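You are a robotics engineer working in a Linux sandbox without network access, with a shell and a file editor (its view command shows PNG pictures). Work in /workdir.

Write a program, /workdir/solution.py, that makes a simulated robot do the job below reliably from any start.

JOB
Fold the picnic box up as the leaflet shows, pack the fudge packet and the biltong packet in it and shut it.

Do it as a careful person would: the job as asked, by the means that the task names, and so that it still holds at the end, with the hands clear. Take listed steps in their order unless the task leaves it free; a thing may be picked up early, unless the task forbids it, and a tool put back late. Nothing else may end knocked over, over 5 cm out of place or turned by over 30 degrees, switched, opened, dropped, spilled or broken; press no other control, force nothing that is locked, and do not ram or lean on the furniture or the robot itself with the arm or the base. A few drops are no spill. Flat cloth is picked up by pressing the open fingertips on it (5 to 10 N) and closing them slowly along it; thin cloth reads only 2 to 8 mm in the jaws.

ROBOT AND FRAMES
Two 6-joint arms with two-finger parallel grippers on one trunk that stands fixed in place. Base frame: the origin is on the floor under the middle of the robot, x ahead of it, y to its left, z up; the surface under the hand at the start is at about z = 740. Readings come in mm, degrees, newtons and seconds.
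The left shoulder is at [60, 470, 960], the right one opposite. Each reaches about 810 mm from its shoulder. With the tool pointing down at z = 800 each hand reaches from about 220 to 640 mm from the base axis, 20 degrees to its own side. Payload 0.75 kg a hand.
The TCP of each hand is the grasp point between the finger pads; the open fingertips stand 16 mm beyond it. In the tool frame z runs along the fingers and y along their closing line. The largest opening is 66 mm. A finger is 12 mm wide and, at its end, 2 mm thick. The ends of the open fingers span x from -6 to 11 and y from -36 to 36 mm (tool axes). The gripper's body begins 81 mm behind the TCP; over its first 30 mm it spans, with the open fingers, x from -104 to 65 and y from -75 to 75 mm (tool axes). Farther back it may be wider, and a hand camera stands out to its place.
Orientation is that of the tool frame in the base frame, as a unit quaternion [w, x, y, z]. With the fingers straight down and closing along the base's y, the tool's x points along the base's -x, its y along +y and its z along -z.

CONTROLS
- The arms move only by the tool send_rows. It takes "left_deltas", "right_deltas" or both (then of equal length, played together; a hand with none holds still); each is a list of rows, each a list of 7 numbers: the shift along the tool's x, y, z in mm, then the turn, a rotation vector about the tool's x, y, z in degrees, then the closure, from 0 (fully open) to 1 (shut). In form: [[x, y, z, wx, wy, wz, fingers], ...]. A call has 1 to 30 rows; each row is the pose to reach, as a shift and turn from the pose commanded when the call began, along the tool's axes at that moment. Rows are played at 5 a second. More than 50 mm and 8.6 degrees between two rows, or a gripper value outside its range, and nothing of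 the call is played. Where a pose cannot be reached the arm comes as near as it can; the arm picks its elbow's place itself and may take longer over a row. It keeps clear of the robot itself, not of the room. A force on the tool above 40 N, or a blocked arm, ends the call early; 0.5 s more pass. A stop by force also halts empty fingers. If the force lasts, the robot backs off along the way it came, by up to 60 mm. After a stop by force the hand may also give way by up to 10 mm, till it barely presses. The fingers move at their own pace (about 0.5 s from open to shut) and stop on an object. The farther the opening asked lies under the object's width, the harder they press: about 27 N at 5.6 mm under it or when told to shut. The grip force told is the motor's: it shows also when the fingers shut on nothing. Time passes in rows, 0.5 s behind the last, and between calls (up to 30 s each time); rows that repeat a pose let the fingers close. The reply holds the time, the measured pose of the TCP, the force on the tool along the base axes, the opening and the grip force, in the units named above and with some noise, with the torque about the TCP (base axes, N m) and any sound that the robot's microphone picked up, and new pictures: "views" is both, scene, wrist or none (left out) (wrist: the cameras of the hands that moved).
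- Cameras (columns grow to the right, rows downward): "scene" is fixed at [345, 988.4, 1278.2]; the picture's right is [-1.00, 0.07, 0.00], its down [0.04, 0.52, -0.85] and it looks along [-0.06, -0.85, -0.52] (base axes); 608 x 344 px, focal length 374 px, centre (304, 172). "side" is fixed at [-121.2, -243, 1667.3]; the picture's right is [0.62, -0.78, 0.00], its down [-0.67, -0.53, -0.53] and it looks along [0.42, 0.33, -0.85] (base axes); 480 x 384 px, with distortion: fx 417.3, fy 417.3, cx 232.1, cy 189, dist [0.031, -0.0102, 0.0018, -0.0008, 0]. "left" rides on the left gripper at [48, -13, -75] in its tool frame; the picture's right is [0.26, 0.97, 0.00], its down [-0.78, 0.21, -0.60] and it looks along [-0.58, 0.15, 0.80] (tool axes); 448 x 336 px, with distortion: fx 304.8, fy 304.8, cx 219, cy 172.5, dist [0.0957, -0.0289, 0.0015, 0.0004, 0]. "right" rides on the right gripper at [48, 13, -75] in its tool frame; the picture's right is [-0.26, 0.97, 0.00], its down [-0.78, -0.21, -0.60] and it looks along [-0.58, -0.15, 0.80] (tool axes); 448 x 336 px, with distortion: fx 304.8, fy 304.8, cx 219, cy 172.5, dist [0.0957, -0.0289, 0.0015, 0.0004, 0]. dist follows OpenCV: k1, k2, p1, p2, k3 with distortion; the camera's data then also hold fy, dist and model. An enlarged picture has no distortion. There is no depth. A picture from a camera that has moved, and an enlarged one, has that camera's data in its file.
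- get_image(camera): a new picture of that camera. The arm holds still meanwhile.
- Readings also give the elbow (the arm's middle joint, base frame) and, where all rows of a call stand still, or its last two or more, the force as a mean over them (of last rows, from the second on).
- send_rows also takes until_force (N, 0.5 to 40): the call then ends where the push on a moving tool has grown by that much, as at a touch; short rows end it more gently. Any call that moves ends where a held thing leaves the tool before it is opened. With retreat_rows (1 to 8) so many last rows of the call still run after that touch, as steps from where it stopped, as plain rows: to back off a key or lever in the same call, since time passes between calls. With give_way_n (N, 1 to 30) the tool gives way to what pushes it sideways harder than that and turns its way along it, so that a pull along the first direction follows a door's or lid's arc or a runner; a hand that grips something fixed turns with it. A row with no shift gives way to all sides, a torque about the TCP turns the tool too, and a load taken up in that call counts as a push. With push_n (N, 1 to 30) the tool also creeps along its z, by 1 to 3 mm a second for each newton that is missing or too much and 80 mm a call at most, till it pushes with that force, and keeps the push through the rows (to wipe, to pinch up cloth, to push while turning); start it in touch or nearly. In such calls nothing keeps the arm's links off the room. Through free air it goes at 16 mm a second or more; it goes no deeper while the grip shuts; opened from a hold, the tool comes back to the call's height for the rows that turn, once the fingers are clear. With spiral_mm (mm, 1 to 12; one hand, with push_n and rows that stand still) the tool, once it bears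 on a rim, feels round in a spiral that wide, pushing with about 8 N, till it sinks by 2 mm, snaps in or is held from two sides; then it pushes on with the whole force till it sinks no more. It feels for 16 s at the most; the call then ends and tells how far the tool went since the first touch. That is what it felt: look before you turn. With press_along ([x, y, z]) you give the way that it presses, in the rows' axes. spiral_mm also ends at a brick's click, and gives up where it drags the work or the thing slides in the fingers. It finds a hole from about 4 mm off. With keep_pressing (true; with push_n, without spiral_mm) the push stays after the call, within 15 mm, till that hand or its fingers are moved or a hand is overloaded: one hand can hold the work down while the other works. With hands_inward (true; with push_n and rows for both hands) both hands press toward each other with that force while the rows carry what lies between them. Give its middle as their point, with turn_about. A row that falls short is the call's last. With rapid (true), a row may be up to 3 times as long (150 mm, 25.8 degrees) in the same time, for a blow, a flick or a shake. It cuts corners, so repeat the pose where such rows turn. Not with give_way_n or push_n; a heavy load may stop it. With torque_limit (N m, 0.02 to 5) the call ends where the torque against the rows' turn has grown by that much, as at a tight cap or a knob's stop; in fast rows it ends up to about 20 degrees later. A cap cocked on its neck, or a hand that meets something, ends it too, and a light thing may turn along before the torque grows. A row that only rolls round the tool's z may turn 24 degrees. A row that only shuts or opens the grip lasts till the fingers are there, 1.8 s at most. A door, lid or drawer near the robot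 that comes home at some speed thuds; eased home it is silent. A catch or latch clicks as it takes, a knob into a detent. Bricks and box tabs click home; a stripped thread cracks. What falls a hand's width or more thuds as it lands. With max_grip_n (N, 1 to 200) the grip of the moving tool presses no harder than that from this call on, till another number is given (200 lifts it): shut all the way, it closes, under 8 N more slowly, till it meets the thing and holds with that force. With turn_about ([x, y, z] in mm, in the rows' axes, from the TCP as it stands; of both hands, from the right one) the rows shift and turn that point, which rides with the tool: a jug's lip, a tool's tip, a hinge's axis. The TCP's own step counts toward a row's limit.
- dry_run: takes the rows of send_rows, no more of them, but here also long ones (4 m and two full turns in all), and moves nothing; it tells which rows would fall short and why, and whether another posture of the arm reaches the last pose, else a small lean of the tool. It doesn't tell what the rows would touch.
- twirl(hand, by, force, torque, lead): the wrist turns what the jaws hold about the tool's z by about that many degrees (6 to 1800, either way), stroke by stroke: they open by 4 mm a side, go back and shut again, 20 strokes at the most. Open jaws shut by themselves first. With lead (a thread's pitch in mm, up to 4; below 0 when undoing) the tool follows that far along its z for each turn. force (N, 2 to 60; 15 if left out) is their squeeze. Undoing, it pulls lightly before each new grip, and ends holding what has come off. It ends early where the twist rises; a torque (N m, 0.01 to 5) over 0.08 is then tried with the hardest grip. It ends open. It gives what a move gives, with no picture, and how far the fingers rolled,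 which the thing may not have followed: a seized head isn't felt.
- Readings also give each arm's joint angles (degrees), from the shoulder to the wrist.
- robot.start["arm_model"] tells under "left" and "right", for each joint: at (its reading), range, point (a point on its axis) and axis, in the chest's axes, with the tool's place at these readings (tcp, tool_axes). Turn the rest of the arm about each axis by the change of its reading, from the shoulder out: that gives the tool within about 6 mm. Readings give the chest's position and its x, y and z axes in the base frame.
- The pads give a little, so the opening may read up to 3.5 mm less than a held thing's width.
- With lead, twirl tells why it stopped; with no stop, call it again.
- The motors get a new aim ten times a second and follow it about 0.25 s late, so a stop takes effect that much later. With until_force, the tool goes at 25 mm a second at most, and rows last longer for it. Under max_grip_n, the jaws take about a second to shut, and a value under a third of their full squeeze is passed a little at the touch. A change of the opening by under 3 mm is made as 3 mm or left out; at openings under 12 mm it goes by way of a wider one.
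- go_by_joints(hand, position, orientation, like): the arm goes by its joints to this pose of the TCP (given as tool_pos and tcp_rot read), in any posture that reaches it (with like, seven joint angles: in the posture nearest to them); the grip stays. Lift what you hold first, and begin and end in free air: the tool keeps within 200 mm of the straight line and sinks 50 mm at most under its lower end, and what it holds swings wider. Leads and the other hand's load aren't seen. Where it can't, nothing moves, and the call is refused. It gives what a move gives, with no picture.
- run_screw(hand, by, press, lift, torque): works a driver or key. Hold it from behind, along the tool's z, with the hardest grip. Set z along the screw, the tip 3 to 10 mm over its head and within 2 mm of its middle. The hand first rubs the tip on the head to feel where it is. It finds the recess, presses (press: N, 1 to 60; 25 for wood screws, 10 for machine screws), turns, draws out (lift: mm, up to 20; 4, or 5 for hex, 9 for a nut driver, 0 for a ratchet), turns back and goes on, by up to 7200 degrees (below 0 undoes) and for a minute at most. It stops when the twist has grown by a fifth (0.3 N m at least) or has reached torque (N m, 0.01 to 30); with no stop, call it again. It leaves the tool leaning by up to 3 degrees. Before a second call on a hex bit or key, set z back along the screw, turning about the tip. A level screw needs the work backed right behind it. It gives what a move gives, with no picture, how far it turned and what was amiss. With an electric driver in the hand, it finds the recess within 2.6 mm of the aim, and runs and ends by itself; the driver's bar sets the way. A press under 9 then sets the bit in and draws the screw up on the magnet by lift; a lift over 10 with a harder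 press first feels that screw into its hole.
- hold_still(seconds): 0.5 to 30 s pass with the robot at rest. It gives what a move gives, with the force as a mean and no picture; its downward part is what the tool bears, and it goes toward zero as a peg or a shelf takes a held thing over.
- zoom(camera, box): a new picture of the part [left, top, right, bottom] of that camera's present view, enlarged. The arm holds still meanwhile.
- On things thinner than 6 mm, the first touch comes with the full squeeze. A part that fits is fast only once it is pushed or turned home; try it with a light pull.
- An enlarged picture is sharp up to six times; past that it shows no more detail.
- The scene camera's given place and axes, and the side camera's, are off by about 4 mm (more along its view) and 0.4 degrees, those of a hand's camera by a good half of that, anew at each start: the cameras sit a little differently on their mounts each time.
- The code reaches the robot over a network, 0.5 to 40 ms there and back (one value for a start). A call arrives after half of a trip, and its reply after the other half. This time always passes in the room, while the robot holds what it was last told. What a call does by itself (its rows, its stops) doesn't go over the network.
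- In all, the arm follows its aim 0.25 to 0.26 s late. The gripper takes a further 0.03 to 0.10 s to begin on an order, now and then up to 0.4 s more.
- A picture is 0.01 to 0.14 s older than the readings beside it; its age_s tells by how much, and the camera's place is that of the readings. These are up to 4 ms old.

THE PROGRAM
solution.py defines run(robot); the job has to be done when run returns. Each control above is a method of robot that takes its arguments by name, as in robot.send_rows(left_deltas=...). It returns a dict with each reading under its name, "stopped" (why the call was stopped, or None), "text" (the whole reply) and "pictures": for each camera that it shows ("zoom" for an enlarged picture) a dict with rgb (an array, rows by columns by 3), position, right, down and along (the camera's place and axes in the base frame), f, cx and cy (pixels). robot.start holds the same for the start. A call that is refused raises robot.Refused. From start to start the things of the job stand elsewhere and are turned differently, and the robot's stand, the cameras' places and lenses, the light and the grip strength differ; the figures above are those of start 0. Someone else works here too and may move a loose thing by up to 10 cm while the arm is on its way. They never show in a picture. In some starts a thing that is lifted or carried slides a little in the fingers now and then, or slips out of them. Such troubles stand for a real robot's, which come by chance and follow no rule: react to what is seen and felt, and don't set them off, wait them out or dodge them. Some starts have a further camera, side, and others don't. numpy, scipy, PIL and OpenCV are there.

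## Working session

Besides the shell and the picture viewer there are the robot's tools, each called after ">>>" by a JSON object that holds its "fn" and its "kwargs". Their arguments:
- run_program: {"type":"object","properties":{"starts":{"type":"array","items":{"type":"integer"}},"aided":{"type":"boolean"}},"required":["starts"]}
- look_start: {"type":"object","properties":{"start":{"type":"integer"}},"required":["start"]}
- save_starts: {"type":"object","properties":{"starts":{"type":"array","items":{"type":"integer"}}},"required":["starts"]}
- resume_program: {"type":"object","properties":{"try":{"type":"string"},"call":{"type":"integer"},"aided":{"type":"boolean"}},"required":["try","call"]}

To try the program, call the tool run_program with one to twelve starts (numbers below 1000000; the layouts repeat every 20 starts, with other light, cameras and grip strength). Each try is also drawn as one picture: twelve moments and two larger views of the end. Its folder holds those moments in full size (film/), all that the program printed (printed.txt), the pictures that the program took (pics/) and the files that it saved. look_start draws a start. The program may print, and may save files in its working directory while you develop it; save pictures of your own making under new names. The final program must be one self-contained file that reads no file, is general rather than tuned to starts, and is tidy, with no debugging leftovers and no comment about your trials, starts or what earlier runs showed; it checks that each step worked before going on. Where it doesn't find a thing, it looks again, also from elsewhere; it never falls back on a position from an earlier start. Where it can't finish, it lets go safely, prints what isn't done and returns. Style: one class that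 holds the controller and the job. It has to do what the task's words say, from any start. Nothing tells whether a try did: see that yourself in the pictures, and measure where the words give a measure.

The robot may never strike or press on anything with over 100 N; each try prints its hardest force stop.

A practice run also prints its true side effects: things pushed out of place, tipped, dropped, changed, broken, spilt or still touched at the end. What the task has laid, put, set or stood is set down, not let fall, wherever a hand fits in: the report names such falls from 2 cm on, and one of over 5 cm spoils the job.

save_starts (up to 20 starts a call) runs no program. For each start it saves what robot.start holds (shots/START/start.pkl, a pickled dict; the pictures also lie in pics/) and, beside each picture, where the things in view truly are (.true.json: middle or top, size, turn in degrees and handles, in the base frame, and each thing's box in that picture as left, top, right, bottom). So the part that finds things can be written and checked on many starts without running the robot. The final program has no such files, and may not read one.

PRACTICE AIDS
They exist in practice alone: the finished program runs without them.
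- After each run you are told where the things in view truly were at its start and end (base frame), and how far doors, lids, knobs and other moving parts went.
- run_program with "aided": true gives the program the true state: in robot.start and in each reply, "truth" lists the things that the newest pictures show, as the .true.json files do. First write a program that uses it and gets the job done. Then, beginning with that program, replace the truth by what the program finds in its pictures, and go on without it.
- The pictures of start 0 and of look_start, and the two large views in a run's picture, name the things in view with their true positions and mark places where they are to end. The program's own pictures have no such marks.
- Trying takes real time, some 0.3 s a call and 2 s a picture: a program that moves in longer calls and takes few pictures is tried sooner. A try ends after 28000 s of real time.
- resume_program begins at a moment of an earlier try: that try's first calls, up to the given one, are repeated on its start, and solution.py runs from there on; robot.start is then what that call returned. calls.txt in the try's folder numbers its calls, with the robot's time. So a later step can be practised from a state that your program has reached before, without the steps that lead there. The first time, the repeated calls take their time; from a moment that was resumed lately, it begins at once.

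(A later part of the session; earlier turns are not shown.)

```bash
cd /workdir; cat dev/st1.py dev/st2.py; cat dev/tv.py; cat dev/tv2.py; cat dev/lay.py; python3 dev/lay.py
```

```text
def sd(a): return math.sin(math.radians(a))
def cd(a): return math.cos(math.radians(a))
class X:
    def __init__(s,c,cal):
        s.c=c; s.T=Two(c,cal); s.L,s.R=s.T.L,s.T.R; s.S=Scene(c,s.T)
    def W(s,*p): return s.S.W(*p)
    def look(s,tag,at=(0,0,40),w=400,cam='scene'): s.S.look(tag,cam,at,w); s.S.upd()
    def ang(s,n): return s.c.truth[n]['now']
    def go(s,a,wps,pt=Z3,mm=25,deg=6,dF=5,**kw): return s.T.go(a,a.line(wps,pt,mm,deg,dF),**kw)
    def hop(s,a,p,R,g,pt,z=830):
        p0,R0=a.goal(); p0=p0+R0@pt
        if p0[2]<z-3: s.go(a,[(A(p0[0],p0[1],z),None,None,Z3)],pt,dF=99)
        s.T.go(a,a.joint(A(p[0],p[1],max(z,p[2])),R,g,pt))
        if p[2]<z: s.go(a,[(p,)],pt,20)
    def hold(s,a,u,v,R,N=25,z=830,F=Z3):
        t=TIP(); s.hop(a,s.W(u,v,14),s.S.Q@R,1,t,z); s.go(a,[(s.W(u,v,2.8),),(None,None,None,F+A(0,0,-N))],t,5)
    def free(s,a,z=830):
        t=TIP(); s.go(a,[(None,None,None,Z3)],t,dF=10); p,R=a.goal(); p=p+R@t; s.go(a,[(A(p[0],p[1],z),)],t)
    def aside(s,a):
        k=1 if a.h=='left' else -1; s.free(a); R=a.goal()[1]; s.T.go(a,a.joint(A(350,s.S.B[1]+k*210,850),Rx(-k*20)@DOWN,None,TIP()))
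    def track(s,a,pts,R,side):
        # pts: (point, gap, force[, R]) for the finger on that side of the hand
        out=[]
        for p,g,F,*r in pts:
            R=r[0] if r else R; t=TIP(side*g/2); q=a.ik(p-R@t,R); F=A(*F); out.append((q,1-g/66,F,a.bend(q,F,t)))
        return out
    def off(s,a,o,n): return (a.at(o)-a.goal()[0]-a.goal()[1]@o)@n
    def wait(s,t): s.c.note(s.c.robot.hold_still(seconds=t))
    def side(s,k,presses=((145,10),)):
        name='right side' if k>0 else 'left side'; L,R=s.L,s.R; Q=s.S.Q; n=Q@A(k,0,0)
        s.hold(R,-60*k,0,Rx(35)@DOWN if k>0 else Rz(-15)@Rx(42)@Rz(15)@DOWN,F=3*n); hp=lambda:s.W(86.5*k,42,1.4); P=lambda b,r:arcp(hp(),n,b,r)[0]; N=lambda b:-n*sd(b)+A(0,0,cd(b))
        r,o,Rh=s.lift(L,P,n,53.2,-k,lambda:s.ang(name),G=58 if k>0 else 66,roll=4 if k>0 else 2); s.stroke(L,P,n,53.2,o,r,60)
        s.T.go(L,s.track(L,[(P(b,r),g,-H*n) for g,b,r,H in ((50,72,45,5),(42,85,42,4),(34,100,42,4),(26,112,42,4))],Rh,-k))
        for top,t in presses:
            s.T.go(L,s.track(L,[(P(b,43),22 if b<130 else 14,F*N(b)) for b,F in ((112,4),(122,4.5),(133,5),(139,6),(145,7),(150,11),(153,13)) if b<=top],Rh,-k))
            if t: s.wait(t)
            s.look(f'over {top} {t}',(60*k,0,40),300)
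            s.T.go(L,s.track(L,[(P(b,43),g,F*N(b)) for b,g,F in ((135,22,3),(120,26,1),(105,34,0),(90,42,0),(75,50,0),(65,58,0))],Rh,-k))
        s.go(L,[(P(65,43)+A(0,0,40),)],o); s.aside(L); s.free(R); s.look('rest',(60*k,0,40),300)
    def ear(s,a,ku,kv,tilt=20):
        name=f"{'right' if ku>0 else 'left'} {'back' if kv>0 else 'front'} ear"; Q=s.S.Q; sign=-ku*kv
        R=Q@Rx(-kv*tilt)@upright(A(ku,0,0),sign); R0=Q@Rx(-kv*tilt)@Ry(5*ku)@upright(A(ku,0,0),sign); P=lambda u,v,z:s.W(u*ku,v*kv,z); o=TIP(sign*22.5)
        s.hop(a,P(116,124,62),R0,1-45/66,o)
        s.go(a,[(P(116,124,15),),(P(88,126,15),),(P(75,122,15),),(P(64,113,16),),(P(57,100,18),R),(P(55,84,22),)],o,9)
        s.T.go(a,s.track(a,[(P(55,84,22),g,Z3) for g in (34,23,13,13)],R,sign)+s.track(a,[(P(u,v,24),g,Z3) for u,v,g in ((45,92,13),(48,100,13),(50,104,26),(51,105,40),(52,105,54),(52,105,66),(52,103,66),(51,97,66),(49,88,66),(48,78,66),(48,66,66),(50,54,66))],R,-sign))
        s.T.go(a,[(a.ik(P(87,54,24)-R@TIP(),R),g,Z3,np.zeros(6)) for g in (.2,.4,.6,.8,1,1,1)]); s.wait(2); s.look('flat',(70*ku,90*kv,30),260); print('   gap',s.c.r[a.h+'_finger_gap'],s.c.r[a.h+'_grasp_force'])
        s.T.go(a,a.stay(.6)+a.stay(.3)); s.go(a,[(P(87,54,90),)],TIP(),16); s.look(name)
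    def ears(s):
        L,R=s.L,s.R
        s.hold(R,0,-20,Rx(32)@DOWN,20); s.ear(L,1,1); s.ear(L,-1,1); s.aside(L); s.aside(R)
        s.hold(L,0,20,Rx(-32)@DOWN,20); s.ear(R,1,-1,32); s.ear(R,-1,-1,20); s.aside(R); s.free(L)
    def stroke(s,a,P,n,Ln,o,r,top,H=6):
        Z=A(0,0,1); e=P(r,Ln); h=min(e[2]-740,9); z=e[2]-740-h; out=P(0,Ln+8)
        s.go(a,[(out+Z*(z+3),),(out+Z*z,None,None,(0,0,-3 if z<.5 else 0))],o,5)
        V=7 if z<.5 else 1; s.go(a,[(e-Z*h,None,None,-H*n*.5-V*Z),(None,None,None,-H*n-V*Z),(None,None,None,-H*n)],o,3,dF=3)
        s.go(a,[(P(b,Ln)-Z*h,None,None,-H*n) for b in np.linspace(r+3,top,int((top-r)/6)+1)],o)
        print(f'   stroke from {r} to {top}: off {s.off(a,o,n):.1f} gf {s.c.r[a.h+"_grasp_force"]} tip',s.S.inv(a.at(o)))
    def lift(s,a,P,n,Ln,sign,rest,G=50,roll=5,H=6,top=40,need=6,pre=np.eye(3)):
        o=TIP(sign*G/2); R=pre@lean(n,-roll)@upright(n,sign); Z=A(0,0,1)
        s.hop(a,P(0,Ln+8)+Z*9,R,1-G/66,o)
        for k in range(6):
            r=rest()
            if r>=need: return r,o,R
            s.stroke(a,P,n,Ln,o,r,top,H)
            s.go(a,[(P(top*.6,Ln),None,None,-2*n),(P(top*.3,Ln+4),None,None,Z3),(P(0,Ln+10)+Z*10,)],o,8,dF=3); s.look('lift',s.S.inv(P(0,0)),260)
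        raise RuntimeError('no lift')
    def precrease(s,held=False):
        L,R=s.L,s.R; Q=s.S.Q; n=Q@A(0,-1,0); Z=A(0,0,1)
        if not held: s.hold(L,0,-103,Rx(-45)@DOWN)
        P=lambda b,r:arcp(s.W(0,-144.5,1.4)+6.8*(n*cd(b/2)+Z*sd(b/2)),n,b,r)[0]
        r0=s.lift(R,P,n,51.2,-1,lambda:s.ang('wall top')+s.ang('inner wall'),top=48,need=6,H=7,roll=15)[0]
        U=lean(n,-40)@upright(n,-1); G=24; o=TIP(-G/2); h=P(r0,51.2)[2]-740; r1=51.2-.8*h
        s.go(R,[(P(0,66)+Z*12,U,1-G/66),(P(0,62)+Z*3,),(P(0,60)+Z,None,None,(0,0,-2))],o,8)
        s.go(R,[(P(0,r1)+Z,None,None,-4*n-Z)]+[(P(b,r),None,None,-3*n) for b,r in ((6,r1-1),(14,min(r1-2,44)),(24,41),(36,40),(50,40),(65,40),(80,40),(95,40))],o,8,dF=2)
        s.T.go(R,s.track(R,[(P(b,38),g,3*(-n*sd(b)+Z*cd(b))) for b,g in ((105,18),(115,12),(125,6),(135,0),(143,0),(150,0))],U,-1)); o=TIP(); s.wait(3); s.look('pre',(0,-120,30),300)
        s.go(R,[(P(130,42),None,None,Z3),(P(95,45),),(P(70,60),),(P(70,60)+Z*30,)],o,15,dF=9); s.free(L); s.look('pre2',(0,-120,30),300)
    def front(s):
        L,R=s.L,s.R; Q=s.S.Q; n=Q@A(0,-1,0); Z=A(0,0,1); h0=s.W(0,-91.5,1.4); U=upright(n,-1); o=TIP(-33)
        s.hold(L,0,10,Rx(-35)@DOWN)
        P=lambda b,r:arcp(h0,n,b,r)[0]
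        s.hop(R,P(0,85)+Z*70,lean(n,-45)@U,0,o); s.go(R,[(P(0,85)+Z*20,),(P(0,70)+Z*5,),(P(0,64)+Z*1.5,None,None,(0,0,-3))],o,8); s.look('ready',(0,-120,30),300)
        s.go(R,[(P(0,55)+Z*1.5,None,None,-4*n-Z)]+[(P(b,r),None,None,-4*n) for b,r in ((8,52),(16,50),(25,47),(35,45))],o,4); s.look('35',(0,-120,30),300)
        s.go(R,[(P(b,44),None,None,-3.5*n) for b in (45,55,65,75,86)],o,6); s.look('86',(0,-90,30),300)
        D=lambda v,z:h0-n*v+Z*z; pts=[]
        for zo,vi,zi in ((42,46,82),(38,45,73),(35,43,65),(32,39,56),(30,35,48),(28,31,41),(28,27,36),(28,22,32),(28,17,29.5),(28,12,28)):
            vo=-3.5; pts.append((D(vo,zo),math.hypot(vi-vo,zi-zo),-4*n-Z*(zi<66)*3,lean(n,-math.degrees(math.atan2(zi-zo,vi-vo)))@U))
        for k in (0,5):
            s.T.go(R,s.track(R,pts[k:k+5],None,-1)); s.look('down',(0,-90,30),300); s.tips(R)
        s.go(R,[(D(3.4,20),U,None,-4*n)],TIP(),4); r=s.T.go(R,R.stay(1)*4); print(r['text']); s.look('pinch',(0,-90,30),300); s.tips(R)
        s.T.go(R,R.stay(.6)*2); s.go(R,[(None,None,None,Z3),(D(3.4,90),)],TIP()); s.look('front',(0,-90,30),300)
    def tips(s,a): s.S.tips(a)
    def drag(s,x,y,yaw,grips,N=12):
        t=TIP(); T=s.T; hands=[a for a,*_ in grips]; z=A(0,0,-N)
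        for a,u,v,R in grips: s.hop(a,s.W(u,v,14),R,1,t)
        T.settle(*hands); T.run(**{a.h[0].upper():a.line([(s.W(u,v,2.8),),(None,None,None,z)],t,5) for a,u,v,R in grips})
        loc=[s.S.inv(a.at(t)) for a in hands]; B1,Q1=A(x,y,740),Rz(yaw); mu=.3
        for it in range(5):
            now=[a.at(t) for a in hands]; end=[B1+Q1@p for p in loc]; err=max(np.linalg.norm((a-b)[:2]) for a,b in zip(now,end)); print('   drag',it,err,now)
            if err<3.5: break
            d0=now[0]-now[1]; d1=end[0]-end[1]; turn=math.degrees(math.atan2(d0[0]*d1[1]-d0[1]*d1[0],d0[:2]@d1[:2])); n=math.ceil(err/12)+1; P={}
            for a,p in zip(hands,now):
                m0,m1=sum(now)/2,sum(end)/2; way=[m0+(m1-m0)*f+Rz(turn*f)@(p-m0) for f in np.linspace(0,1,n+1)]; R=a.goal()[1]; P[a.h[0].upper()]=[]
                for p0,p1 in zip(way,way[1:]):
                    d=(p1-p0)*A(1,1,0); p1=A(p1[0],p1[1],742.8); P[a.h[0].upper()]+=s.track(a,[(p1,0,z+d/np.linalg.norm(d)*min(1,np.linalg.norm(d)*n/err*1.5)*mu*N)],R,1)
            T.run(**P); mu+=.08
        T.run(**{a.h[0].upper():s.track(a,[(A(*a.at(t)[:2],h),0,F) for h,F in ((742.8,z),(742.8,z/2),(744,Z3),(755,Z3),(785,Z3),(815,Z3))],a.goal()[1],1) for a in hands}); s.look('dragged',(0,50,0),700)
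    def limit(s,a,R,g,pt,y,z=740):
        # nearest x that the point can take
        p0,R0=s.c.cmd[a.h]; lo,hi=170,290
        while hi-lo>2:
            x=(lo+hi)/2; rows=[[float(v) for v in (*(R0.T@(A(*P)-R@pt-p0)),*lg(R0.T@R),g)] for P in ((330,y,860),(330,y,z),(x,y,z))]
            r=s.c.note(s.c.robot.dry_run(**{a.h+'_deltas':rows}))
            if any('short' in k for k in r): lo=x
            else: hi=x
        return hi
    def side2(s,k,top=145,t=10):
        name='right side' if k>0 else 'left side'; L,R=s.L,s.R; Q=s.S.Q; n=Q@A(k,0,0); Z=A(0,0,1)
        s.hold(R,-60*k,0,Rx(35)@DOWN if k>0 else Rz(-15)@Rx(42)@Rz(15)@DOWN,F=3*n); hp=lambda:s.W(86.5*k,15,1.4); P=lambda b,r:arcp(hp(),n,b,r)[0]; N=lambda b:-n*sd(b)+A(0,0,cd(b))
        o=A(8,0,16); Rh=Q@Rz(180)@DOWN
        s.hop(L,P(0,61)+Z*9,Rh,1,o)
        for i in range(4):
            r=s.ang(name)
            if r>6: break
            s.stroke(L,P,n,53.2,o,r,40); s.look('up',(86*k,15,20),200)
            s.go(L,[(P(24,53),None,None,-2*n),(P(12,57),None,None,Z3),(P(0,63)+Z*10,)],o,8,dF=3); s.look('lift',(86*k,15,20),200)
        else: raise RuntimeError('no lift')
        s.stroke(L,P,n,53.2,o,r,60); s.look('60',(86*k,15,20),200)
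        s.go(L,[(P(b,r),None,None,-H*n) for b,r,H in ((72,45,5),(85,42,4),(100,42,4))]+[(P(b,43),None,None,F*N(b)) for b,F in ((112,4),(122,4.5),(133,5),(139,6),(145,7))],o)
        s.wait(t); s.look(f'over {top} {t}',(60*k,0,40),300)
        s.go(L,[(P(b,43),None,None,F*N(b)) for b,F in ((135,3),(120,1),(105,0),(90,0),(75,0),(65,0))]+[(P(65,43)+Z*40,)],o); s.aside(L); s.free(R); s.look('rest',(60*k,0,40),300)
    def front2(s,held=False,F=5,dv=0,dz=0,fine=True):
        L,R=s.L,s.R; Q=s.S.Q; n=Q@A(0,-1,0); Z=A(0,0,1); U=upright(n,-1); lk=lambda t:s.look(t,(0,-100,40),300)
        if not held: s.hold(L,0,10,Rx(-35)@DOWN)
        P=lambda b,r:arcp(s.W(0,-91.5,1.4),n,b,r)[0]
        r0=s.lift(R,P,n,111,-1,lambda:s.ang('front wall')+(s.ang('wall top')+s.ang('inner wall'))/2,top=42,need=5,H=6,roll=15)[0]
        h0=s.W(0,-91.5+dv,1.4+dz); P=lambda b,r:arcp(h0,n,b,r)[0]; V=lambda a:lean(n,-a)@U; o=TIP(-25); e=P(r0,111)[2]-740; r1=111-.5*(e-3)
        s.go(R,[(P(0,121)+Z*3,V(28)),(P(0,r1)+Z*2,None,None,-2.5*n)],o,6)
        s.go(R,[(P(b,r),V(a),None,-2*n) for b,r,a in ((8,r1-4,30),(18,r1-8,35),(30,92,40),(45,88,45),(60,86,45),(72,86,45))],o,14); lk('72')
        s.go(R,[(P(50,95),None,None,Z3),(P(30,110),),(P(20,142),)],o,20); s.T.go(R,R.stay(1)*2); lk('rest'); r0=s.ang('front wall'); h0=s.W(0,-91.5+dv,1.4+dz)
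        fl=lambda b:P(b,111)-(n*cd(59)+Z*sd(59))*28 if b<59 else P(b,83+(b-59)*.3)
        s.go(R,[(fl(r0)+n*10,),(fl(r0),None,None,-2*n)],TIP(2),10)
        s.T.go(R,s.track(R,[(fl(b),float(np.clip((b-45)*1.4,0,50)),-2*n) for b in np.linspace(r0+5,88,9)],V(45),1)); lk('up')
        D=lambda v,z:h0-n*v+Z*z; pts=[]
        for vo,zo,vi,zi,H,V in ((-32,58,3,93,3,0),(-26,57,9,92,4,1),(-19,55,16,89,3,1),(-12,51,24,84,2,1),(-9,47,30,78,1,1),(-7,42,35,70,1,2),(-6,38,38,62,1,2),(-5,36,40,55,1,3),(-4,33,40,47,1,F),(-3,31,38,39,2,F),(-2,29,34,33,2,3),(-2,27,28,27,3,2),(-2,24,21,24,3,0),(-2,22,15,22,3,0)):
            pts.append((D(vo,zo),math.hypot(vi-vo,zi-zo),-H*n-Z*V,lean(n,-math.degrees(math.atan2(zi-zo,vi-vo)))@U))
        for i,j in ((0,5),(5,8),(8,11),(11,14)):
            s.T.go(R,s.track(R,pts[i:j],None,-1)); lk('down'); fine and s.tips(R)
        s.go(R,[(D(3.4,14),U,1-22/66,-2*n),(D(3.4,9),)],TIP(),4); lk('low'); r=s.T.go(R,R.stay(1)*4); print(r['text'][-300:]); lk('pinch'); s.tips(R)
        s.T.go(R,R.stay(.6)*2); s.go(R,[(None,None,None,Z3),(D(3.4,90),)],TIP()); lk('front')
    def nudge(s,a,k,v=30):
        n=s.S.Q@A(k,0,0); sg=1; R=s.S.Q@Rx(-15)@upright(A(1,0,0),sg); o=TIP(sg*k*20)
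        s.hop(a,s.W(108*k,v,42),R,1-40/66,o); s.go(a,[(s.W(87*k,v,42),)],o,5); s.go(a,[(s.W(98*k,v,45),),(s.W(98*k,v,90),)],o,15); s.look('nudge')
class X(X):
    def front2(s,held=False,dv=0,dz=0,fine=True,stop=False,up=4,a0=-12,a1=0,zt=15):
        L,R=s.L,s.R; Q=s.S.Q; n=Q@A(0,-1,0); Z=A(0,0,1); U=upright(n,-1); lk=lambda t:s.look(t,(0,-100,40),300)
        if not held: s.hold(L,0,40,Rx(-35)@DOWN,18)
        P=lambda b,r:arcp(s.W(0,-91.5,1.4),n,b,r)[0]
        r0=s.lift(R,P,n,111,-1,lambda:s.ang('front wall')+(s.ang('wall top')+s.ang('inner wall'))/2,top=42,need=3,H=6,roll=15)[0]
        h0=s.W(0,-91.5+dv,1.4+dz); P=lambda b,r:arcp(h0,n,b,r)[0]; V=lambda a:lean(n,-a)@U; o=TIP(-25); e=P(r0,111)[2]-740; r1=111-.5*(e-3)
        s.go(R,[(P(0,121)+Z*3,V(28)),(P(0,r1)+Z*2,None,None,-2.5*n)],o,6)
        s.go(R,[(P(b,r),V(a),None,-2*n) for b,r,a in ((8,r1-4,30),(18,r1-8,35),(30,92,40),(45,88,45),(60,86,45),(72,86,45))],o,14); lk('72')
        s.go(R,[(P(50,95),None,None,Z3),(P(30,110),),(P(20,142),)],o,20); s.T.go(R,R.stay(1)*2); lk('rest'); r0=s.ang('front wall'); h0=s.W(0,-91.5+dv,1.4+dz)
        fl=lambda b:P(b,111)-(n*cd(59)+Z*sd(59))*28 if b<59 else P(b,83+(b-59)*.3)
        s.go(R,[(fl(r0)+n*10,),(fl(r0),None,None,-2*n)],TIP(2),10)
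        s.T.go(R,s.track(R,[(fl(b),float(np.clip((b-45)*1.4,0,50)),-2*n) for b in np.linspace(r0+5,88,9)],V(45),1)); lk('up')
        D=lambda v,z:h0-n*v+Z*z; pts=[]
        for vo,zo,vi,zi,H,V in ((-32,58,3,93,3,0),(-26,56,10,93,4,1),(-20,52,18,90,3,1),(-14,47,26,85,2,1),(-11,42,33,79,1,1),(-9,36,39,71,1,2),(-7,30,43,62,1,2),(-6,25,45,54,1,3),(-5,21,45,46,1,4),(-4,18,43,37,1,4),(-3,16,39,29,1,3),(-2,15,34,23,2,2),(-2,15,29,18,3,1),(-2,15,25,15.5,3,0)):
            pts.append((D(vo,zo),math.hypot(vi-vo,zi-zo),-H*n-Z*V,lean(n,-math.degrees(math.atan2(zi-zo,vi-vo)))@U))
        for i,j in ((0,5),(5,8),(8,11),(11,14)):
            s.T.go(R,s.track(R,pts[i:j],None,-1)); lk('down'); fine and s.tips(R)
        tl=lambda a:lean(n,-a)@U; vo=lambda a:-2+min(a,0)*.65
        s.T.go(R,s.track(R,[(D(vo(a0*f),zt),25+abs(a0)*.6*f*(a0<0),-2*n,tl(a0*f)) for f in (.5,1)],U,-1)); lk('low')
        r=s.T.go(R,s.track(R,[(D(vo(a)+2*f,zt),g,-2*n+Z*up,tl(a)) for f,g in ((0,22),(.1,18),(.25,14),(.4,11),(.6,7.5),(.8,7.5),(1,7.5),(1,7.5)) for a in [a0+(a1-a0)*f]],U,-1)); lk('pinch'); fine and s.tips(R); s.hear(r)
        if stop: return
        for grip,push in ((200,12),(200,22),(200,26)):
            r=s.go(R,[(D(3.4,13),U,None,-2*n-Z*push)],TIP(),max_grip_n=grip); lk(f'low {grip} {push}'); fine and s.tips(R); s.hear(r)
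            if s.ang('wall top')>86: break
        s.go(R,[(D(3.4,13),U,None,-2*n)],TIP(),max_grip_n=200); lk('low')
        s.T.go(R,R.stay(.6)*2); s.go(R,[(None,None,None,Z3),(D(3.4,90),)],TIP()); lk('front')
    def hear(s,r):
        for k in r:
            if not k.startswith(('left','right','chest','time','stopped','text','pictures','truth')): print('   HEAR',k,r[k])
import pickle,glob,sys,time
src=''.join(open(f'/workdir/src/p{i}.py').read() for i in (1,2,4))+'''
    def resync(self,arm): pass
'''
exec(src); np.set_printoptions(precision=1,suppress=True,linewidth=200)
def load(d):
    L=pickle.load(open(d+'/log.pkl','rb')); J=PicnicBoxJob(SimpleNamespace(start=L[0])); V=[]
    for r in L[1:]:
        J.reading=r
        for a in J.arms:
            if a.name in r.get('pictures',{}): V.append(J.view_of(a,r['pictures'][a.name]))
    T={t['name']:t for r in L for t in r.get('truth',[])}
    return J,V,T
def calib(J,V):
    J.leaflet_x=700
    box,area=J.match(V[:6:2],'card',lambda p:J.panels(p,J.folds),vec(340,140,0),200,np.arange(-48,49,4),6)
    S=SimpleNamespace(box=box,views=V,sights=[]); J.surveys=[S]; J.leaflet_x=478; ok=''
    for v in V:
        s=J.sight_blank(v,S.box); ok+='.x'[s is None]
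        if s: S.sights.append(s)
    return box,ok,J.adjust()
if __name__=='__main__':
  for d in sorted(glob.glob('/workdir/runs/050_*')):
    J,V,T=load(d); t=time.time(); box,ok,res=calib(J,V); b=T['picnic box']; tr=vec(*b['centre'][:2],b['yaw'])
    print(d[-7:],ok,'rough',box-tr,'final',J.box-tr,'res',res,f'{time.time()-t:.1f}s')
exec(open('/workdir/dev/tv.py').read().split("if __name__")[0])
COL={'table':(0,160,0),'card':(200,150,90),'white':(255,255,255),'ground':(120,60,160),'fudge':(255,255,0),'biltong':(255,0,0)}
def cls(v):
    o=np.zeros(v.lens['rgb'].shape,np.uint8)
    for k,c in COL.items(): o[v.colours[k]>.5]=c
    return o
if __name__=='__main__':
    rows=[]
    for s in sys.argv[1:]:
        J,V,T=load(glob.glob(f'/workdir/runs/050_start{s}')[0]); print(s,J.left.green,J.right.green)
        rows.append(np.hstack([v.lens['rgb'] for v in V[:6]])); rows.append(np.hstack([cls(v) for v in V[:6]]))
    cv2.imwrite('/workdir/dev/m.png',cv2.resize(np.vstack(rows),None,fx=.66,fy=.66,interpolation=cv2.INTER_AREA)[...,::-1])
import sys; sys.path.insert(0,'dev')
from sim import layout
import numpy as np,cv2,pickle
for f in ('lib','kin','vis'): exec(open(f'dev/{f}.py').read())
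tiles=[]
for k in range(20):
    T=layout(k); st=pickle.load(open(f'shots/{k}/start.pkl','rb')); P=st['pictures']
    # top view from the fixed cameras
    xs,ys=np.meshgrid(np.arange(720,80,-2.5),np.arange(720,-480,-2.5),indexing='ij'); G=np.stack([xs,ys,740+0*xs],-1)
    cam=P['scene']; R,t=camRt(cam); uv=project(cam,(G-t)@R).astype('f'); img=cv2.remap(cam['rgb'],uv[...,0],uv[...,1],cv2.INTER_LINEAR)
    px=lambda p:(int((720-p[1])/2.5),int((720-p[0])/2.5))
    s=''
    for n,sz in (('fudge packet',(110,45)),('biltong packet',(120,50))):
        if n in T:
            t=T[n]; C=[A(*t['centre'])+Rz(t['yaw'])@A(a*sz[0]/2,b*sz[1]/2,0) for a,b in ((1,1),(1,-1),(-1,-1),(-1,1))]
            cv2.polylines(img,[np.array([px(c) for c in C])],True,(0,0,255),1); s+=f" {n[:4]} {t['centre'][:2]} {t['yaw']}"
    cv2.line(img,px((720,-140)),px((80,-140)),(255,255,255),1); cv2.putText(img,str(k),(3,14),0,.5,(255,255,0),1)
    print(k,T['picnic box']['centre'][:2],T['picnic box']['yaw'],s,[n for n in P],[(n,t['centre'][:2]) for n,t in T.items() if 'picnic' not in n and 'packet' not in n], st['left_tool_pos'],st['right_tool_pos'])
    tiles.append(img[:,:,::-1])
cv2.imwrite('dev/m.png',np.vstack([np.hstack(tiles[i:i+4]) for i in range(0,20,4)]))
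0 [320.0, 197.0] -6.0  fudg [229.0, -144.0] -96.0 bilt [352.0, -195.0] 99.0 ['scene', 'right', 'left', 'side'] [('soap mould leaflet', [576.0, -126.0])] [455.2, 333.7, 1013.4] [338.1, -99.1, 973.6]
1 [281.0, 186.0] 19.0  fudg [292.0, -224.0] 102.0 bilt [397.0, -139.0] -61.0 ['scene', 'right', 'left', 'side'] [('soap mould leaflet', [576.0, -126.0])] [328.1, 131.5, 1040.2] [334.6, -112.5, 1039.6]
2 [382.0, 243.0] 18.0  fudg [344.0, -33.0] -106.0 bilt [508.0, -43.0] -108.0 ['scene', 'right', 'left', 'side'] [] [429.5, 310.2, 1046.0] [350.1, -34.3, 1005.6]
3 [364.0, 154.0] 9.0  fudg [314.0, -134.0] -92.0 bilt [428.0, -137.0] -129.0 ['scene', 'right', 'left', 'side'] [] [424.8, 290.7, 983.1] [340.6, -88.5, 1010.2]
4 [372.0, 127.0] -5.0  fudg [306.0, -151.0] -95.0 bilt [425.0, -211.0] 67.0 ['scene', 'right', 'left', 'side'] [] [389.6, 148.9, 942.8] [318.0, -153.8, 1027.5]
5 [385.0, 211.0] -1.0  fudg [255.0, -66.0] -107.0 bilt [418.0, -70.0] 179.0 ['scene', 'right', 'left', 'side'] [] [386.8, 373.9, 1019.1] [349.4, -40.2, 1017.7]
6 [373.0, 155.0] -4.0  fudg [315.0, -164.0] -99.0 bilt [429.0, -187.0] 46.0 ['scene', 'right', 'left', 'side'] [] [412.1, 252.7, 971.4] [336.7, -104.7, 1024.4]
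7 [311.0, 183.0] 21.0  fudg [271.0, -107.0] 130.0 bilt [422.0, -116.0] -23.0 ['scene', 'right', 'left', 'side'] [('soap mould leaflet', [626.0, -76.0])] [453.2, 347.1, 996.6] [340.0, -92.9, 992.5]
8 [259.0, 76.0] 12.0  fudg [234.0, -258.0] -68.0 bilt [379.0, -287.0] -66.0 ['scene', 'right', 'left', 'side'] [] [342.3, 87.2, 966.9] [351.5, -297.7, 1039.2]
9 [361.0, 187.0] 13.0  fudg [318.0, -131.0] -92.0 bilt [416.0, -178.0] -120.0 ['scene', 'right', 'left', 'side'] [] [404.7, 203.9, 969.3] [269.3, -103.4, 1057.3]
10 [367.0, 135.0] -14.0  fudg [364.0, -205.0] -103.0 bilt [491.0, -265.0] -20.0 ['scene', 'right', 'left', 'side'] [] [334.1, 115.0, 997.6] [325.9, -135.3, 986.0]
11 [354.0, 186.0] 4.0  fudg [262.0, -77.0] -112.0 bilt [377.0, -180.0] 68.0 ['scene', 'right', 'left', 'side'] [] [397.4, 259.2, 989.9] [274.1, -90.9, 1068.5]
12 [375.0, 124.0] 8.0  fudg [304.0, -193.0] -94.0 bilt [424.0, -258.0] 177.0 ['scene', 'right', 'left', 'side'] [('soap mould leaflet', [676.0, -126.0])] [342.6, 81.9, 967.8] [418.5, -258.4, 1018.0]
13 [371.0, 88.0] -17.0  fudg [321.0, -250.0] -107.0 bilt [411.0, -328.0] 89.0 ['scene', 'right', 'left', 'side'] [] [338.1, 103.8, 1042.6] [361.5, -210.0, 1034.4]
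14 [333.0, 95.0] 23.0  fudg [293.0, -279.0] -90.0 bilt [406.0, -270.0] 81.0 ['scene', 'right', 'left', 'side'] [('soap mould leaflet', [626.0, -226.0])] [337.0, 104.8, 990.6] [388.3, -291.8, 1011.7]
15 [336.0, 21.0] 0.0  fudg [317.0, -226.0] -157.0 bilt [338.0, -355.0] -135.0 ['scene', 'right', 'left', 'side'] [('soap mould leaflet', [626.0, -226.0])] [349.3, 49.7, 1016.6] [384.4, -308.3, 1006.4]
16 [378.0, 150.0] 30.0  fudg [401.0, -290.0] 172.0 bilt [443.0, -144.0] -18.0 ['scene', 'right', 'left', 'side'] [] [331.7, 121.3, 1002.6] [334.2, -112.6, 1014.0]
17 [400.0, 122.0] 0.0  fudg [361.0, -174.0] 73.0 bilt [479.0, -295.0] 145.0 ['scene', 'right', 'left', 'side'] [('soap mould leaflet', [726.0, -176.0])] [345.1, 71.7, 1021.1] [451.3, -295.1, 998.0]
18 [363.0, 75.0] 3.0  fudg [327.0, -161.0] 175.0 bilt [460.0, -203.0] 93.0 ['scene', 'right', 'left', 'side'] [('soap mould leaflet', [626.0, -126.0])] [334.8, 112.3, 1020.8] [368.9, -195.4, 1012.3]
19 [365.0, 109.0] 34.0  fudg [371.0, -221.0] 112.0 bilt [483.0, -143.0] -59.0 ['scene', 'right', 'left', 'side'] [] [320.1, 150.7, 1013.5] [316.2, -157.9, 1070.9]
```

```bash
cd /workdir; ls runs | tail -30; ls runs/048*; ls runs/050_start0; cat runs/048*/printed.txt | tail -40; cat dev/states.py; cat dev/mk dev/rs dev/loc dev/show
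```

```text
036_start12
037_start12
038_start12
039_start12
040_start12
041_start12
042_start12
043_start12
044_start12
045_start12
046_start12
047_start12
048_start12
049_start0
049_start15
049_start19
049_start2
050_start0
050_start1
050_start10
050_start11
050_start15
050_start16
050_start17
050_start2
050_start3
050_start5
050_start7
050_start8
051_start18
calls.txt
film
film.png
log.pkl
out.txt
pics
printed.txt
solution.py
calls.txt
film
film.png
log.pkl
out.txt
pics
printed.txt
solution.py
EARS={'right side':86,'left side':86,'right back ear':95,'left back ear':95,'right front ear':95,'left front ear':95}
S1={'right side':86,'right back ear':-11,'right front ear':-11}
E79=dict(EARS,**{'right side':78,'left side':79})
E82=dict(EARS,**{'right side':84,'left side':84,'right front ear':80,'left front ear':80})
def FS0(side,ear,wt,iw=0): return dict(EARS,**{'right side':side,'left side':side,'right front ear':ear,'left front ear':ear,'wall top':wt,'inner wall':iw})
def FS1(side,ear): return dict(ang=FS0(side,ear,0),rest={'right side':side-3.2,'left side':side-3.2,'right front ear':ear-3,'left front ear':ear-3})
def FS1(side,ear,sc=78.5): return dict(ang=FS0(side,ear,0),rest={'right side':sc,'left side':sc,'right front ear':ear-7,'left front ear':ear-7})

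def TRAY(packed=True,**rest):
    a={'right side':91.3,'left side':91.3,'right back ear':102,'left back ear':96,'right front ear':90,'left front ear':90,'front wall':90,'wall top':90,'inner wall':90}
    r={'right side':90,'left side':90,'right back ear':95,'left back ear':90,'front wall':50,'wall top':48,'inner wall':55}
    for k,v in rest.items(): a[k.replace('_',' ')]=v; r[k.replace('_',' ')]=max(v-7,0)
    return dict(ang=a,rest=r,locked=True,packed=packed,mu_f=.9,mu_c=.9,grip=22)

def TRAY2(**k):
    d=TRAY(**k); d['ang']['lid']=30; d['rest']['lid']=16; return d
#!/bin/bash
cd /workdir; cat dev/lib.py dev/kin.py dev/vis.py "$@" dev/tail.py > solution.py; python3 -m py_compile solution.py; date
#!/usr/bin/env python3
# rs RUN CALL files... : build solution.py for a resume from that call
import sys,pickle,subprocess
run,call=sys.argv[1],int(sys.argv[2])
L=pickle.load(open(f'/workdir/runs/{run}/log.pkl','rb'))
off=L[0].get('call0',0); i=call-off
k=max(j for j in range(i+1) if 'cmd' in L[j])
truth={}
for r in L[:i+1]:
    for t in r.get('truth',[]) or []: truth[t['name'].replace('picnic box ','')]=dict(t,t=r.get('time'))
cams={n:{k:(v.tolist() if hasattr(v,'tolist') else v) for k,v in p.items() if k!='rgb'}|{'shape':p['rgb'].shape if 'rgb' in p else p['shape']} for n,p in L[0]['cams'].items()} if 'cams' in L[0] else {n:{k:(v.tolist() if hasattr(v,'tolist') else v) for k,v in p.items() if k!='rgb'}|{'shape':p['rgb'].shape} for n,p in L[0]['pictures'].items()}
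st={'call':call,'cmd':{h:[x.tolist() for x in v] for h,v in L[k]['cmd'].items()},'two':L[k].get('two'),'g':L[k].get('g'),'truth':truth,'cams':cams,
    'r':{a:b for a,b in L[k].items() if a not in('pictures','truth','cmd','text','two','cams','arm_model')}}
open('/workdir/dev/_st.py','w').write('RESUME='+repr(st).replace('array(','np.array(')+'\n')
subprocess.run(['/workdir/dev/mk','dev/_st.py',*sys.argv[3:]])
#!/usr/bin/env python3
# loc 'Sim args' files... : run main() on the local replica
import sys,time,traceback; sys.path.insert(0,'/workdir/dev')
from sim import *
exec(open("/workdir/dev/states.py").read())
for f in ('lib','kin','vis','arm'): exec(open(f'/workdir/dev/{f}.py').read())
t0=time.time(); rb=eval(f'Sim({sys.argv[1]})'); c=Ctl(rb); LOCAL=True; VIEW=dict(az=100,el=20)
for k in range(20): CALS[k]={h:[0]*9 for h in H}
Ctl.zoom_at=lambda s,cam,P,w:(s.note(rb.get_image('x')),rb.snap(str(len(s.log)-1),at=P,width=w,**VIEW))
for f in sys.argv[2:]: exec(open(f).read())
try: main(c,rb)
except Exception: traceback.print_exc(limit=-3)
finally:
    print(f'{time.time()-t0:.1f}s real, {rb.d.time:.0f}s sim, peak {rb.peak:.0f}',{'|'.join(k):float(v) for k,v in rb.hits.items() if any(w in k[0]+k[1] for w in ('rail','mount','cam','wrist','fore','upper','shelf','leaflet')) or ('finger' in k[0] and 'finger' in k[1] and k[0][0]!=k[1][0]) or ('packet' in k[0]+k[1] and 'table' not in k)}); print('near',getattr(rb,'near',0)); rb.save()
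#!/bin/bash
# show [cols] [scale] [first] : output and montage of the newest run
cd /workdir; rm -f dev/m.png; D=$(ls -d runs/* | tail -1); cat $D/out.txt; F=$(ls $D/pics/*.png | grep -v /000_ | tail -n +${3:-1}); [ -n "$F" ] && python3 dev/mont.py dev/m.png ${1:-3} ${2:-0.7} $F; date
```

View /workdir/runs/048_start12/film.png

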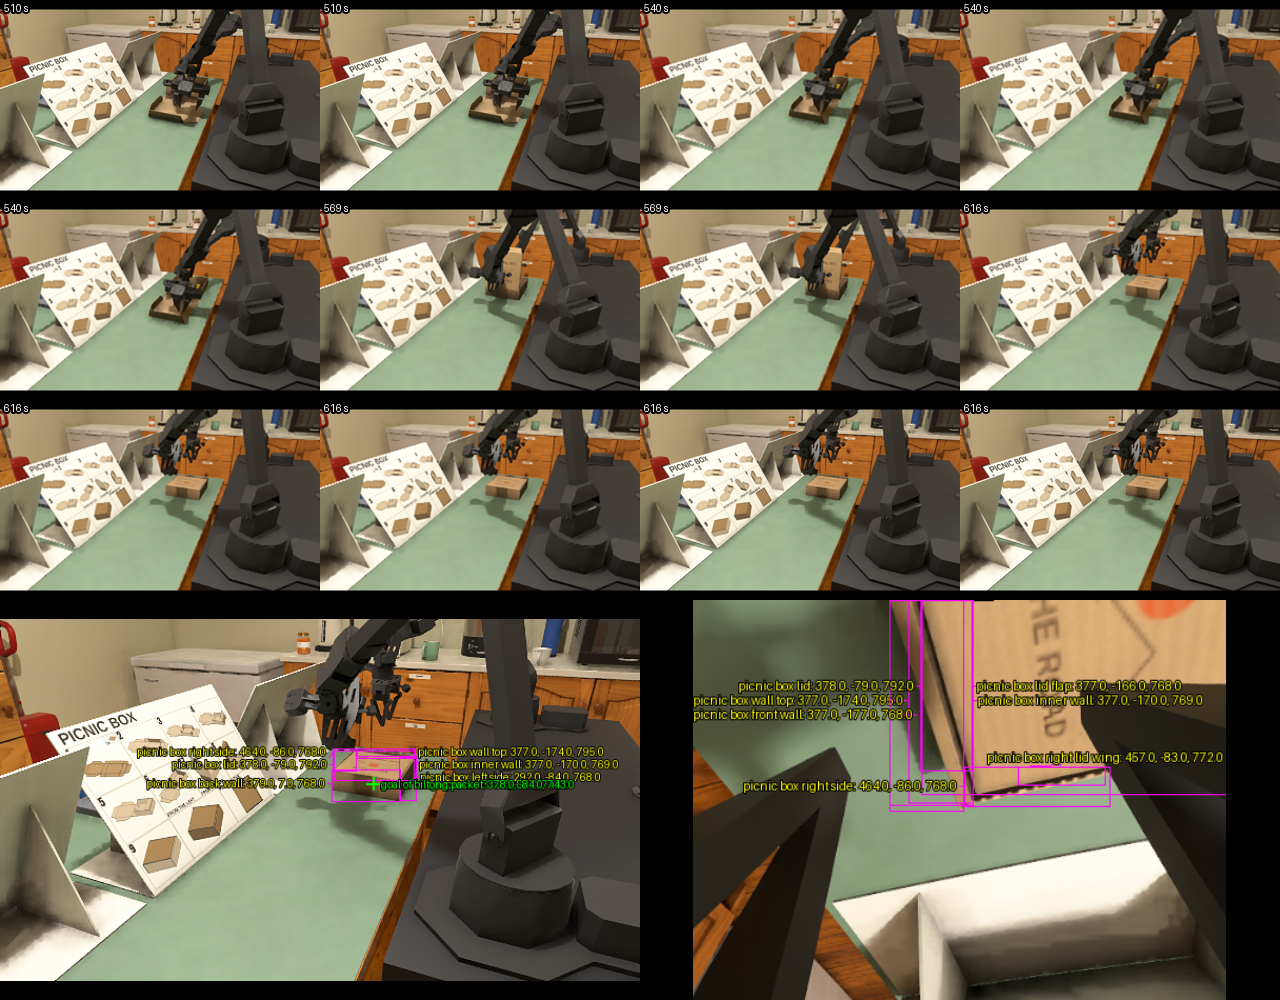

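```bash
cd /workdir; cat runs/048*/out.txt | head -60; cat runs/048*/printed.txt; cat runs/050_start0/solution.py | tail -60; cat dev/tail.py; cat dev/cal.py | cut -c1-400
```

```text
   stroke from 0.0 to 40: off -12.7 gf 6.6 0.0 tip [-104.5  247.8   30.1]
[364] lift t=522.6 ls:90 fw:90 wt:80 iw:99 rs:91 lbe:96 rbe:103 rlw:99 llw:2 lf:65 [376.0, -84.0, 741.0] 0.0 0
   stroke from 2.5 to 40: off 1.4 gf 7.2 2.7 tip [-118.5  244.2   25. ]
[369] lift t=529.1 ls:90 fw:90 wt:80 iw:99 rs:91 lbe:96 rbe:103 rlw:99 llw:13 lf:65 [376.0, -84.0, 741.0] 0.0 0
   stroke from 13.2 to 60: off -3.7 gf 4.8 3.0 tip [-102.  247.   30.]
[375] over 170 t=539.9 ls:90 fw:90 wt:80 iw:99 rs:91 lbe:96 rbe:103 rlw:99 llw:172 lf:65 [376.0, -84.0, 742.0] 0.0 0
    left +y [-47.6 247.8   9. ] -y [-33.1 247.9  10.1] F [-7.4  2.9 16.8] T [-4. 25. -2.] gap 14.5 gf 2.5 dq [-0.   0.3 -0.5 -0.8  0.2  1.2]
[378] left lid wing t=543.3 ls:90 fw:90 wt:80 iw:99 rs:91 lbe:96 rbe:103 rlw:99 llw:99 lf:65 [376.0, -84.0, 741.0] 0.0 0
[385] rest t=555.5 ls:90 fw:90 wt:80 iw:99 rs:91 rfe:90 rbe:103 l:3 rlw:99 llw:99 lf:65 [376.0, -84.0, 741.0] 0.0 0
[392] under t=563.8 ls:90 fw:90 wt:80 iw:99 rs:91 rfe:90 lbe:96 rbe:103 l:3 rlw:99 llw:99 lf:65 [376.0, -83.0, 741.0] 0.0 0
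[394] up t=568.6 ls:90 fw:90 wt:80 iw:99 rs:91 bw:77 lbe:96 rbe:103 l:21 rlw:99 llw:99 lf:66 [378.0, -85.0, 741.0] 0.0 0
[396] ajar t=571.5 ls:90 fw:90 wt:80 iw:99 rs:91 bw:91 lbe:96 rbe:103 l:64 rlw:99 llw:99 lf:66 [378.0, -85.0, 741.0] 0.0 0
    left +y [-0.7 93.5 28.7] -y [-0.3 52.  75.9] F [ 0.1  1.9 -0.3] T [-14.   3.  -7.] gap 62.9 gf 0.1 dq [ 0.2  0.1 -0.2 -0.1  0.4  0.5]
[399] off t=574.5 ls:90 fw:90 wt:80 iw:99 rs:91 bw:91 lbe:96 rbe:103 l:63 rlw:99 llw:99 lf:66 [379.0, -85.0, 741.0] 0.0 0
[402] on lid t=579.0 ls:90 fw:90 wt:80 iw:99 rs:91 bw:91 lbe:96 rbe:103 l:63 rlw:99 llw:99 lf:66 [379.0, -85.0, 741.0] 0.0 0
[405] pinched t=582.8 ls:90 fw:90 wt:80 iw:99 rs:91 bw:90 lbe:96 rbe:103 l:70 rlw:99 llw:99 lf:121 [378.0, -85.0, 741.0] 0.0 0
    right +y [  2.9 -31.7 109. ] -y [  2.7 -65.4  83.1] F [ 0.5 -1.5  2.5] T [-9. -1. -4.] gap 42.5 gf 0.6 dq [ 0.6 -0.2 -0.3 -0.2 -0.1  0.7]
[407] in t=584.5 ls:90 fw:90 wt:80 iw:99 rs:91 bw:90 lbe:96 rbe:103 l:81 rlw:99 llw:99 lf:116 [378.0, -85.0, 741.0] -1.0 0
    right +y [  1.5 -41.7  75.7] -y [  1.4 -75.4  60.5] F [-1.3 -3.2  2.3] T [ 9.1 -5.9 -2. ] gap 37.0 gf 2.9 dq [ 0.5  0.1 -0.6 -1.   0.4  0.6]
[410] pressed t=587.4 ls:90 fw:90 wt:80 iw:99 rs:91 bw:91 lbe:96 rbe:100 l:92 rlw:99 llw:99 lf:89 [378.0, -85.0, 741.0] -1.0 0
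    right +y [ -1.6 -42.8  51.1] -y [  -2.  -106.4   51.7] F [-1.9 -1.5  1.9] T [0.9 8.  1. ] gap 63.6 gf 0.1 dq [-0.2 -0.3 -0.5  0.5  0.4 -0.8]
[415] shut t=595.1 ls:90 fw:90 wt:80 iw:99 rs:91 bw:89 lbe:96 rbe:100 l:93 rlw:99 llw:99 lf:87 [378.0, -85.0, 741.0] -1.0 0
[416] end t=595.1 ls:90 fw:90 wt:80 iw:99 rs:91 bw:89 lbe:96 rbe:100 l:93 rlw:99 llw:99 lf:87 [378.0, -85.0, 741.0] -1.0 0
[417] end t=595.1 ls:90 fw:90 lfe:90 wt:80 iw:99 rs:91 bw:89 lbe:96 rbe:100 l:93 rlw:99 llw:99 lf:87 [378.0, -85.0, 741.0] -1.0 0
[419] later t=615.7 ls:90 fw:90 wt:80 iw:99 rs:91 bw:89 lbe:96 rbe:100 l:93 rlw:99 llw:99 lf:87 [378.0, -85.0, 741.0] -1.0 0
        s.Q=Rz(yaw)
    def W(s,u,v,z): return s.B+s.Q@A(u,v,z)
    def inv(s,p): return s.Q.T@(p-s.B)
    def look(s,tag,cam='scene',at=(0,0,50),w=450):
        c=s.c; c.zoom_at(cam,s.W(*at),w); b=c.truth['picnic box']
        print(f"[{len(c.log)-1+c.call0}] {tag} t={c.r['time']}",' '.join(''.join(w[0] for w in k.split())+f':{v:.0f}' for k,v in c.angles().items() if abs(v)>0.5),b['centre'],b['yaw'],b['tilt'])
    def tip(s,a,pt,tag=''):
        p,R=a.goal(); print(f"   {tag} {a.h} tip {s.inv(a.at(pt))} goal {s.inv(p+R@pt)} F {s.c.force(a.h)} gap {s.c.r[a.h+'_finger_gap']}")
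    def tips(s,a,tag=''):
        g=s.c.r[a.h+'_finger_gap']
        print(f"   {tag} {a.h} +y {s.inv(a.at(TIP(g/2)))} -y {s.inv(a.at(TIP(-g/2)))} F {s.Q.T@s.c.force(a.h)} T {s.Q.T@A(*s.c.r[a.h+'_ft_torque'])*100} gap {g} gf {s.c.r[a.h+'_grasp_force']} dq {a.q-a.qm()}")
def tipzoom(c,h,pt,w=36):
    if globals().get('LOCAL'): a=getattr(c.two,h[0].upper()); c.zoom_at('scene',a.at(pt),w*3); return
    cam=c.cams[h]; Rm=np.array([[.26,.97,0],[-.78,.21,-.6],[-.58,.15,.8]] if h=='left' else [[-.26,.97,0],[-.78,-.21,-.6],[-.58,-.15,.8]])
    d=Rm@(pt-A(48,-13 if h=='left' else 13,-75)); u,v=219+304.8*d[0]/d[2],172.5+304.8*d[1]/d[2]; r=w/2*304.8/d[2]
    c.zoom(h,[u-r,v-r*.75,u+r,v+r*.75])
CAMAX={'left':A(-.58,.15,.8),'right':A(-.58,-.15,.8)}; CAMP={'left':A(48,-13,-75),'right':A(48,13,-75)}
def views(B,Q):
    V=[((A(320,330,1090),Ry(28)@DOWN),(A(320,-230,1090),Ry(28)@DOWN)),
       ((A(360,170,1070),Rx(-30)@Rz(90)@DOWN),(A(360,-200,1070),Rx(30)@Rz(-90)@DOWN)),
       ((A(360,430,1050),Rx(-5)@Rz(-90)@DOWN),(A(330,-70,1050),Ry(20)@Rx(15)@DOWN))]
    def aim(h,u,v,d,R):
        return (B+Q@A(u,v,0)-R@(CAMAX[h]*d+CAMP[h]),R)
    for l,r in (((0,280,290,Rx(-10)@Rz(90)@DOWN),(0,-190,290,Rx(35)@Rz(-90)@DOWN)),
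                ((20,250,290,Rx(-30)@Ry(15)@DOWN),(20,-110,290,Rx(35)@Ry(15)@DOWN)),
                ((0,130,290,Rx(-5)@Rz(-90)@DOWN),(0,-50,290,Rx(10)@Rz(90)@DOWN))):
        V.append((aim('left',*l),aim('right',*r)))
    return V
def main(c,robot):
    import time,re
    b=c.truth['picnic box']; B=A(*b['centre']); B[2]=740; T=Two(c,{h:[0]*9 for h in H}); c.log[0]['ff']=[]
    print(time.time())
    for l,r in views(B,Rz(b['yaw'])):
        P={}
        for a,(p,R) in zip((T.L,T.R),(l,r)):
            p=A(np.clip(p[0],290,380),p[1],p[2])
            try: P[a.h[0].upper()]=a.joint(p,R,0)
            except ValueError as e: print(e)
        if P:
            T.run(**P,hold=1,views='wrist')
            for a in (T.L,T.R): c.log[0]['ff'].append((a.h,a.q.copy(),a.dir.copy(),a.qm()))
    print(time.time(),c.r['time'])
    T.run(L=T.L.joint(A(330,200,900),DOWN,0),R=T.R.joint(A(330,-350,950),DOWN,0))
    rng=np.random.default_rng(int(B[0]*B[1])); p0,R0=c.cmd['left']; out=[]
    for k in range(22):
        R=Rx(rng.choice([0,-rng.uniform(0,40)]))@Ry(rng.choice([0,rng.uniform(-20,15)]))@Rz(rng.choice([-90,90,0,rng.uniform(-130,130)]))@DOWN; g=float(rng.choice([0,1])); z=rng.choice([757,757,rng.uniform(757,860)]); y=rng.uniform(100,300)
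        xs=np.linspace(330,168,28); rows=[[float(v) for v in (*(R0.T@(A(*P)-p0)),*lg(R0.T@R),g)] for P in [(330,y,900),(330,y,z)]+[(x,y,z) for x in xs]]
        try: r=robot.dry_run(left_deltas=rows)
        except robot.Refused as e: print(e); continue
        t=r.get('left hand would fall short',''); m=re.search(r'\(row (\d+): (.*?); short by ([\d.]+)',t)
        if m and int(m[1])>2: out.append((R,g,y,z,xs[int(m[1])-3],float(m[3]),m[2]))
        else: print(t[:200])
    c.log[0]['keep']=out
def run(robot):
    import traceback, contextlib
    c=Ctl(robot)
    with open('out.txt','w') as f, contextlib.redirect_stdout(f):
        try: main(c,robot)
        except Exception: traceback.print_exc(file=f)
        finally: c.save()
def run(robot):
    import traceback, contextlib
    c=Ctl(robot)
    with open('out.txt','w') as f, contextlib.redirect_stdout(f):
        try: main(c,robot)
        except Exception: traceback.print_exc(file=f)
        finally: c.save()
for f in ('lib','kin','vis'): exec(open(f'dev/{f}.py').read())
from scipy.optimize import least_squares
import sys
np.set_printoptions(precision=2)
SIG=np.r_[1,1,1,3,3,3, 10,10,10, 2.5,2.5,2.5, .25,.25,.25]
for run in sys.argv[1:]:
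    L=pickle.load(open(f'runs/{run}/log.pkl','rb'))
    tr={t['name']:t for t in L[0]['truth']}; B=A(*tr['picnic box']['centre']); B[2]=740
    d=A(*tr['picnic box lid']['centre'])-A(*tr['picnic box wall top']['centre']); Q=Rz(np.degrees(np.arctan2(-d[0],d[1])))
    for h in H:
        obs=[]
        for r in L[1:]:
            if h not in r.get('pictures',{}): continue
            cam=r['pictures'][h]
            Rw,tw=camRt(cam); R0,t0=Q.T@Rw,Q.T@(tw-B)
            R,t,n,rms,M=fit_flat(cam,R0,t0)
            if n<25: continue
            p,Rt=A(*r[h+'_tool_pos']),q2R(r[h+'_tcp_rot']); q=ik(h,p,Rt)
            obs.append((cam,q,Rt.T@Rw,Rt.T@(tw-p),M))
        def res(z,sel):
            out=[]
            for cam,q,Rm,tm,(P,n,tgt) in sel:
                p,R=fk(h,q+z[:6]); p=p+z[6:9]
                Rc=Q.T@R@Rm@rv(z[12:15]); tc=Q.T@(p+R@(tm+z[9:12])-B)
                out.append(((project(cam,(P-tc)@Rc)-tgt)*n).sum(1)*.4)
            return np.concatenate(out+[z/SIG])
        z=least_squares(res,np.zeros(15),args=(obs,),loss='soft_l1').x
        print(run,h,z.round(2).tolist(),np.sqrt(np.mean(res(z,obs)[:-15]**2))/.4, 'mount sd',np.std([o[3] for o in obs],0))
        p0=A(*L[0][h+'_tool_pos']); q=ik(h,p0,q2R(L[0][h+'_tcp_rot'])); print('   err at start pose',fk(h,q+z[:6])[0]+z[6:9]-p0)
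        for k in range(3):
            z2=least_squares(res,np.zeros(15),args=(obs[k::3],),loss='soft_l1').x
            print('   subset',[ (fk(h,q+z2[:6])[0]+z2[6:9]-fk(h,q+z[:6])[0]-z[6:9]) for q in (ik(h,A(340,50,760),Rx(-30 if h=='left' else 30)@Rz(a)@DOWN) for a in (0,90))])
```

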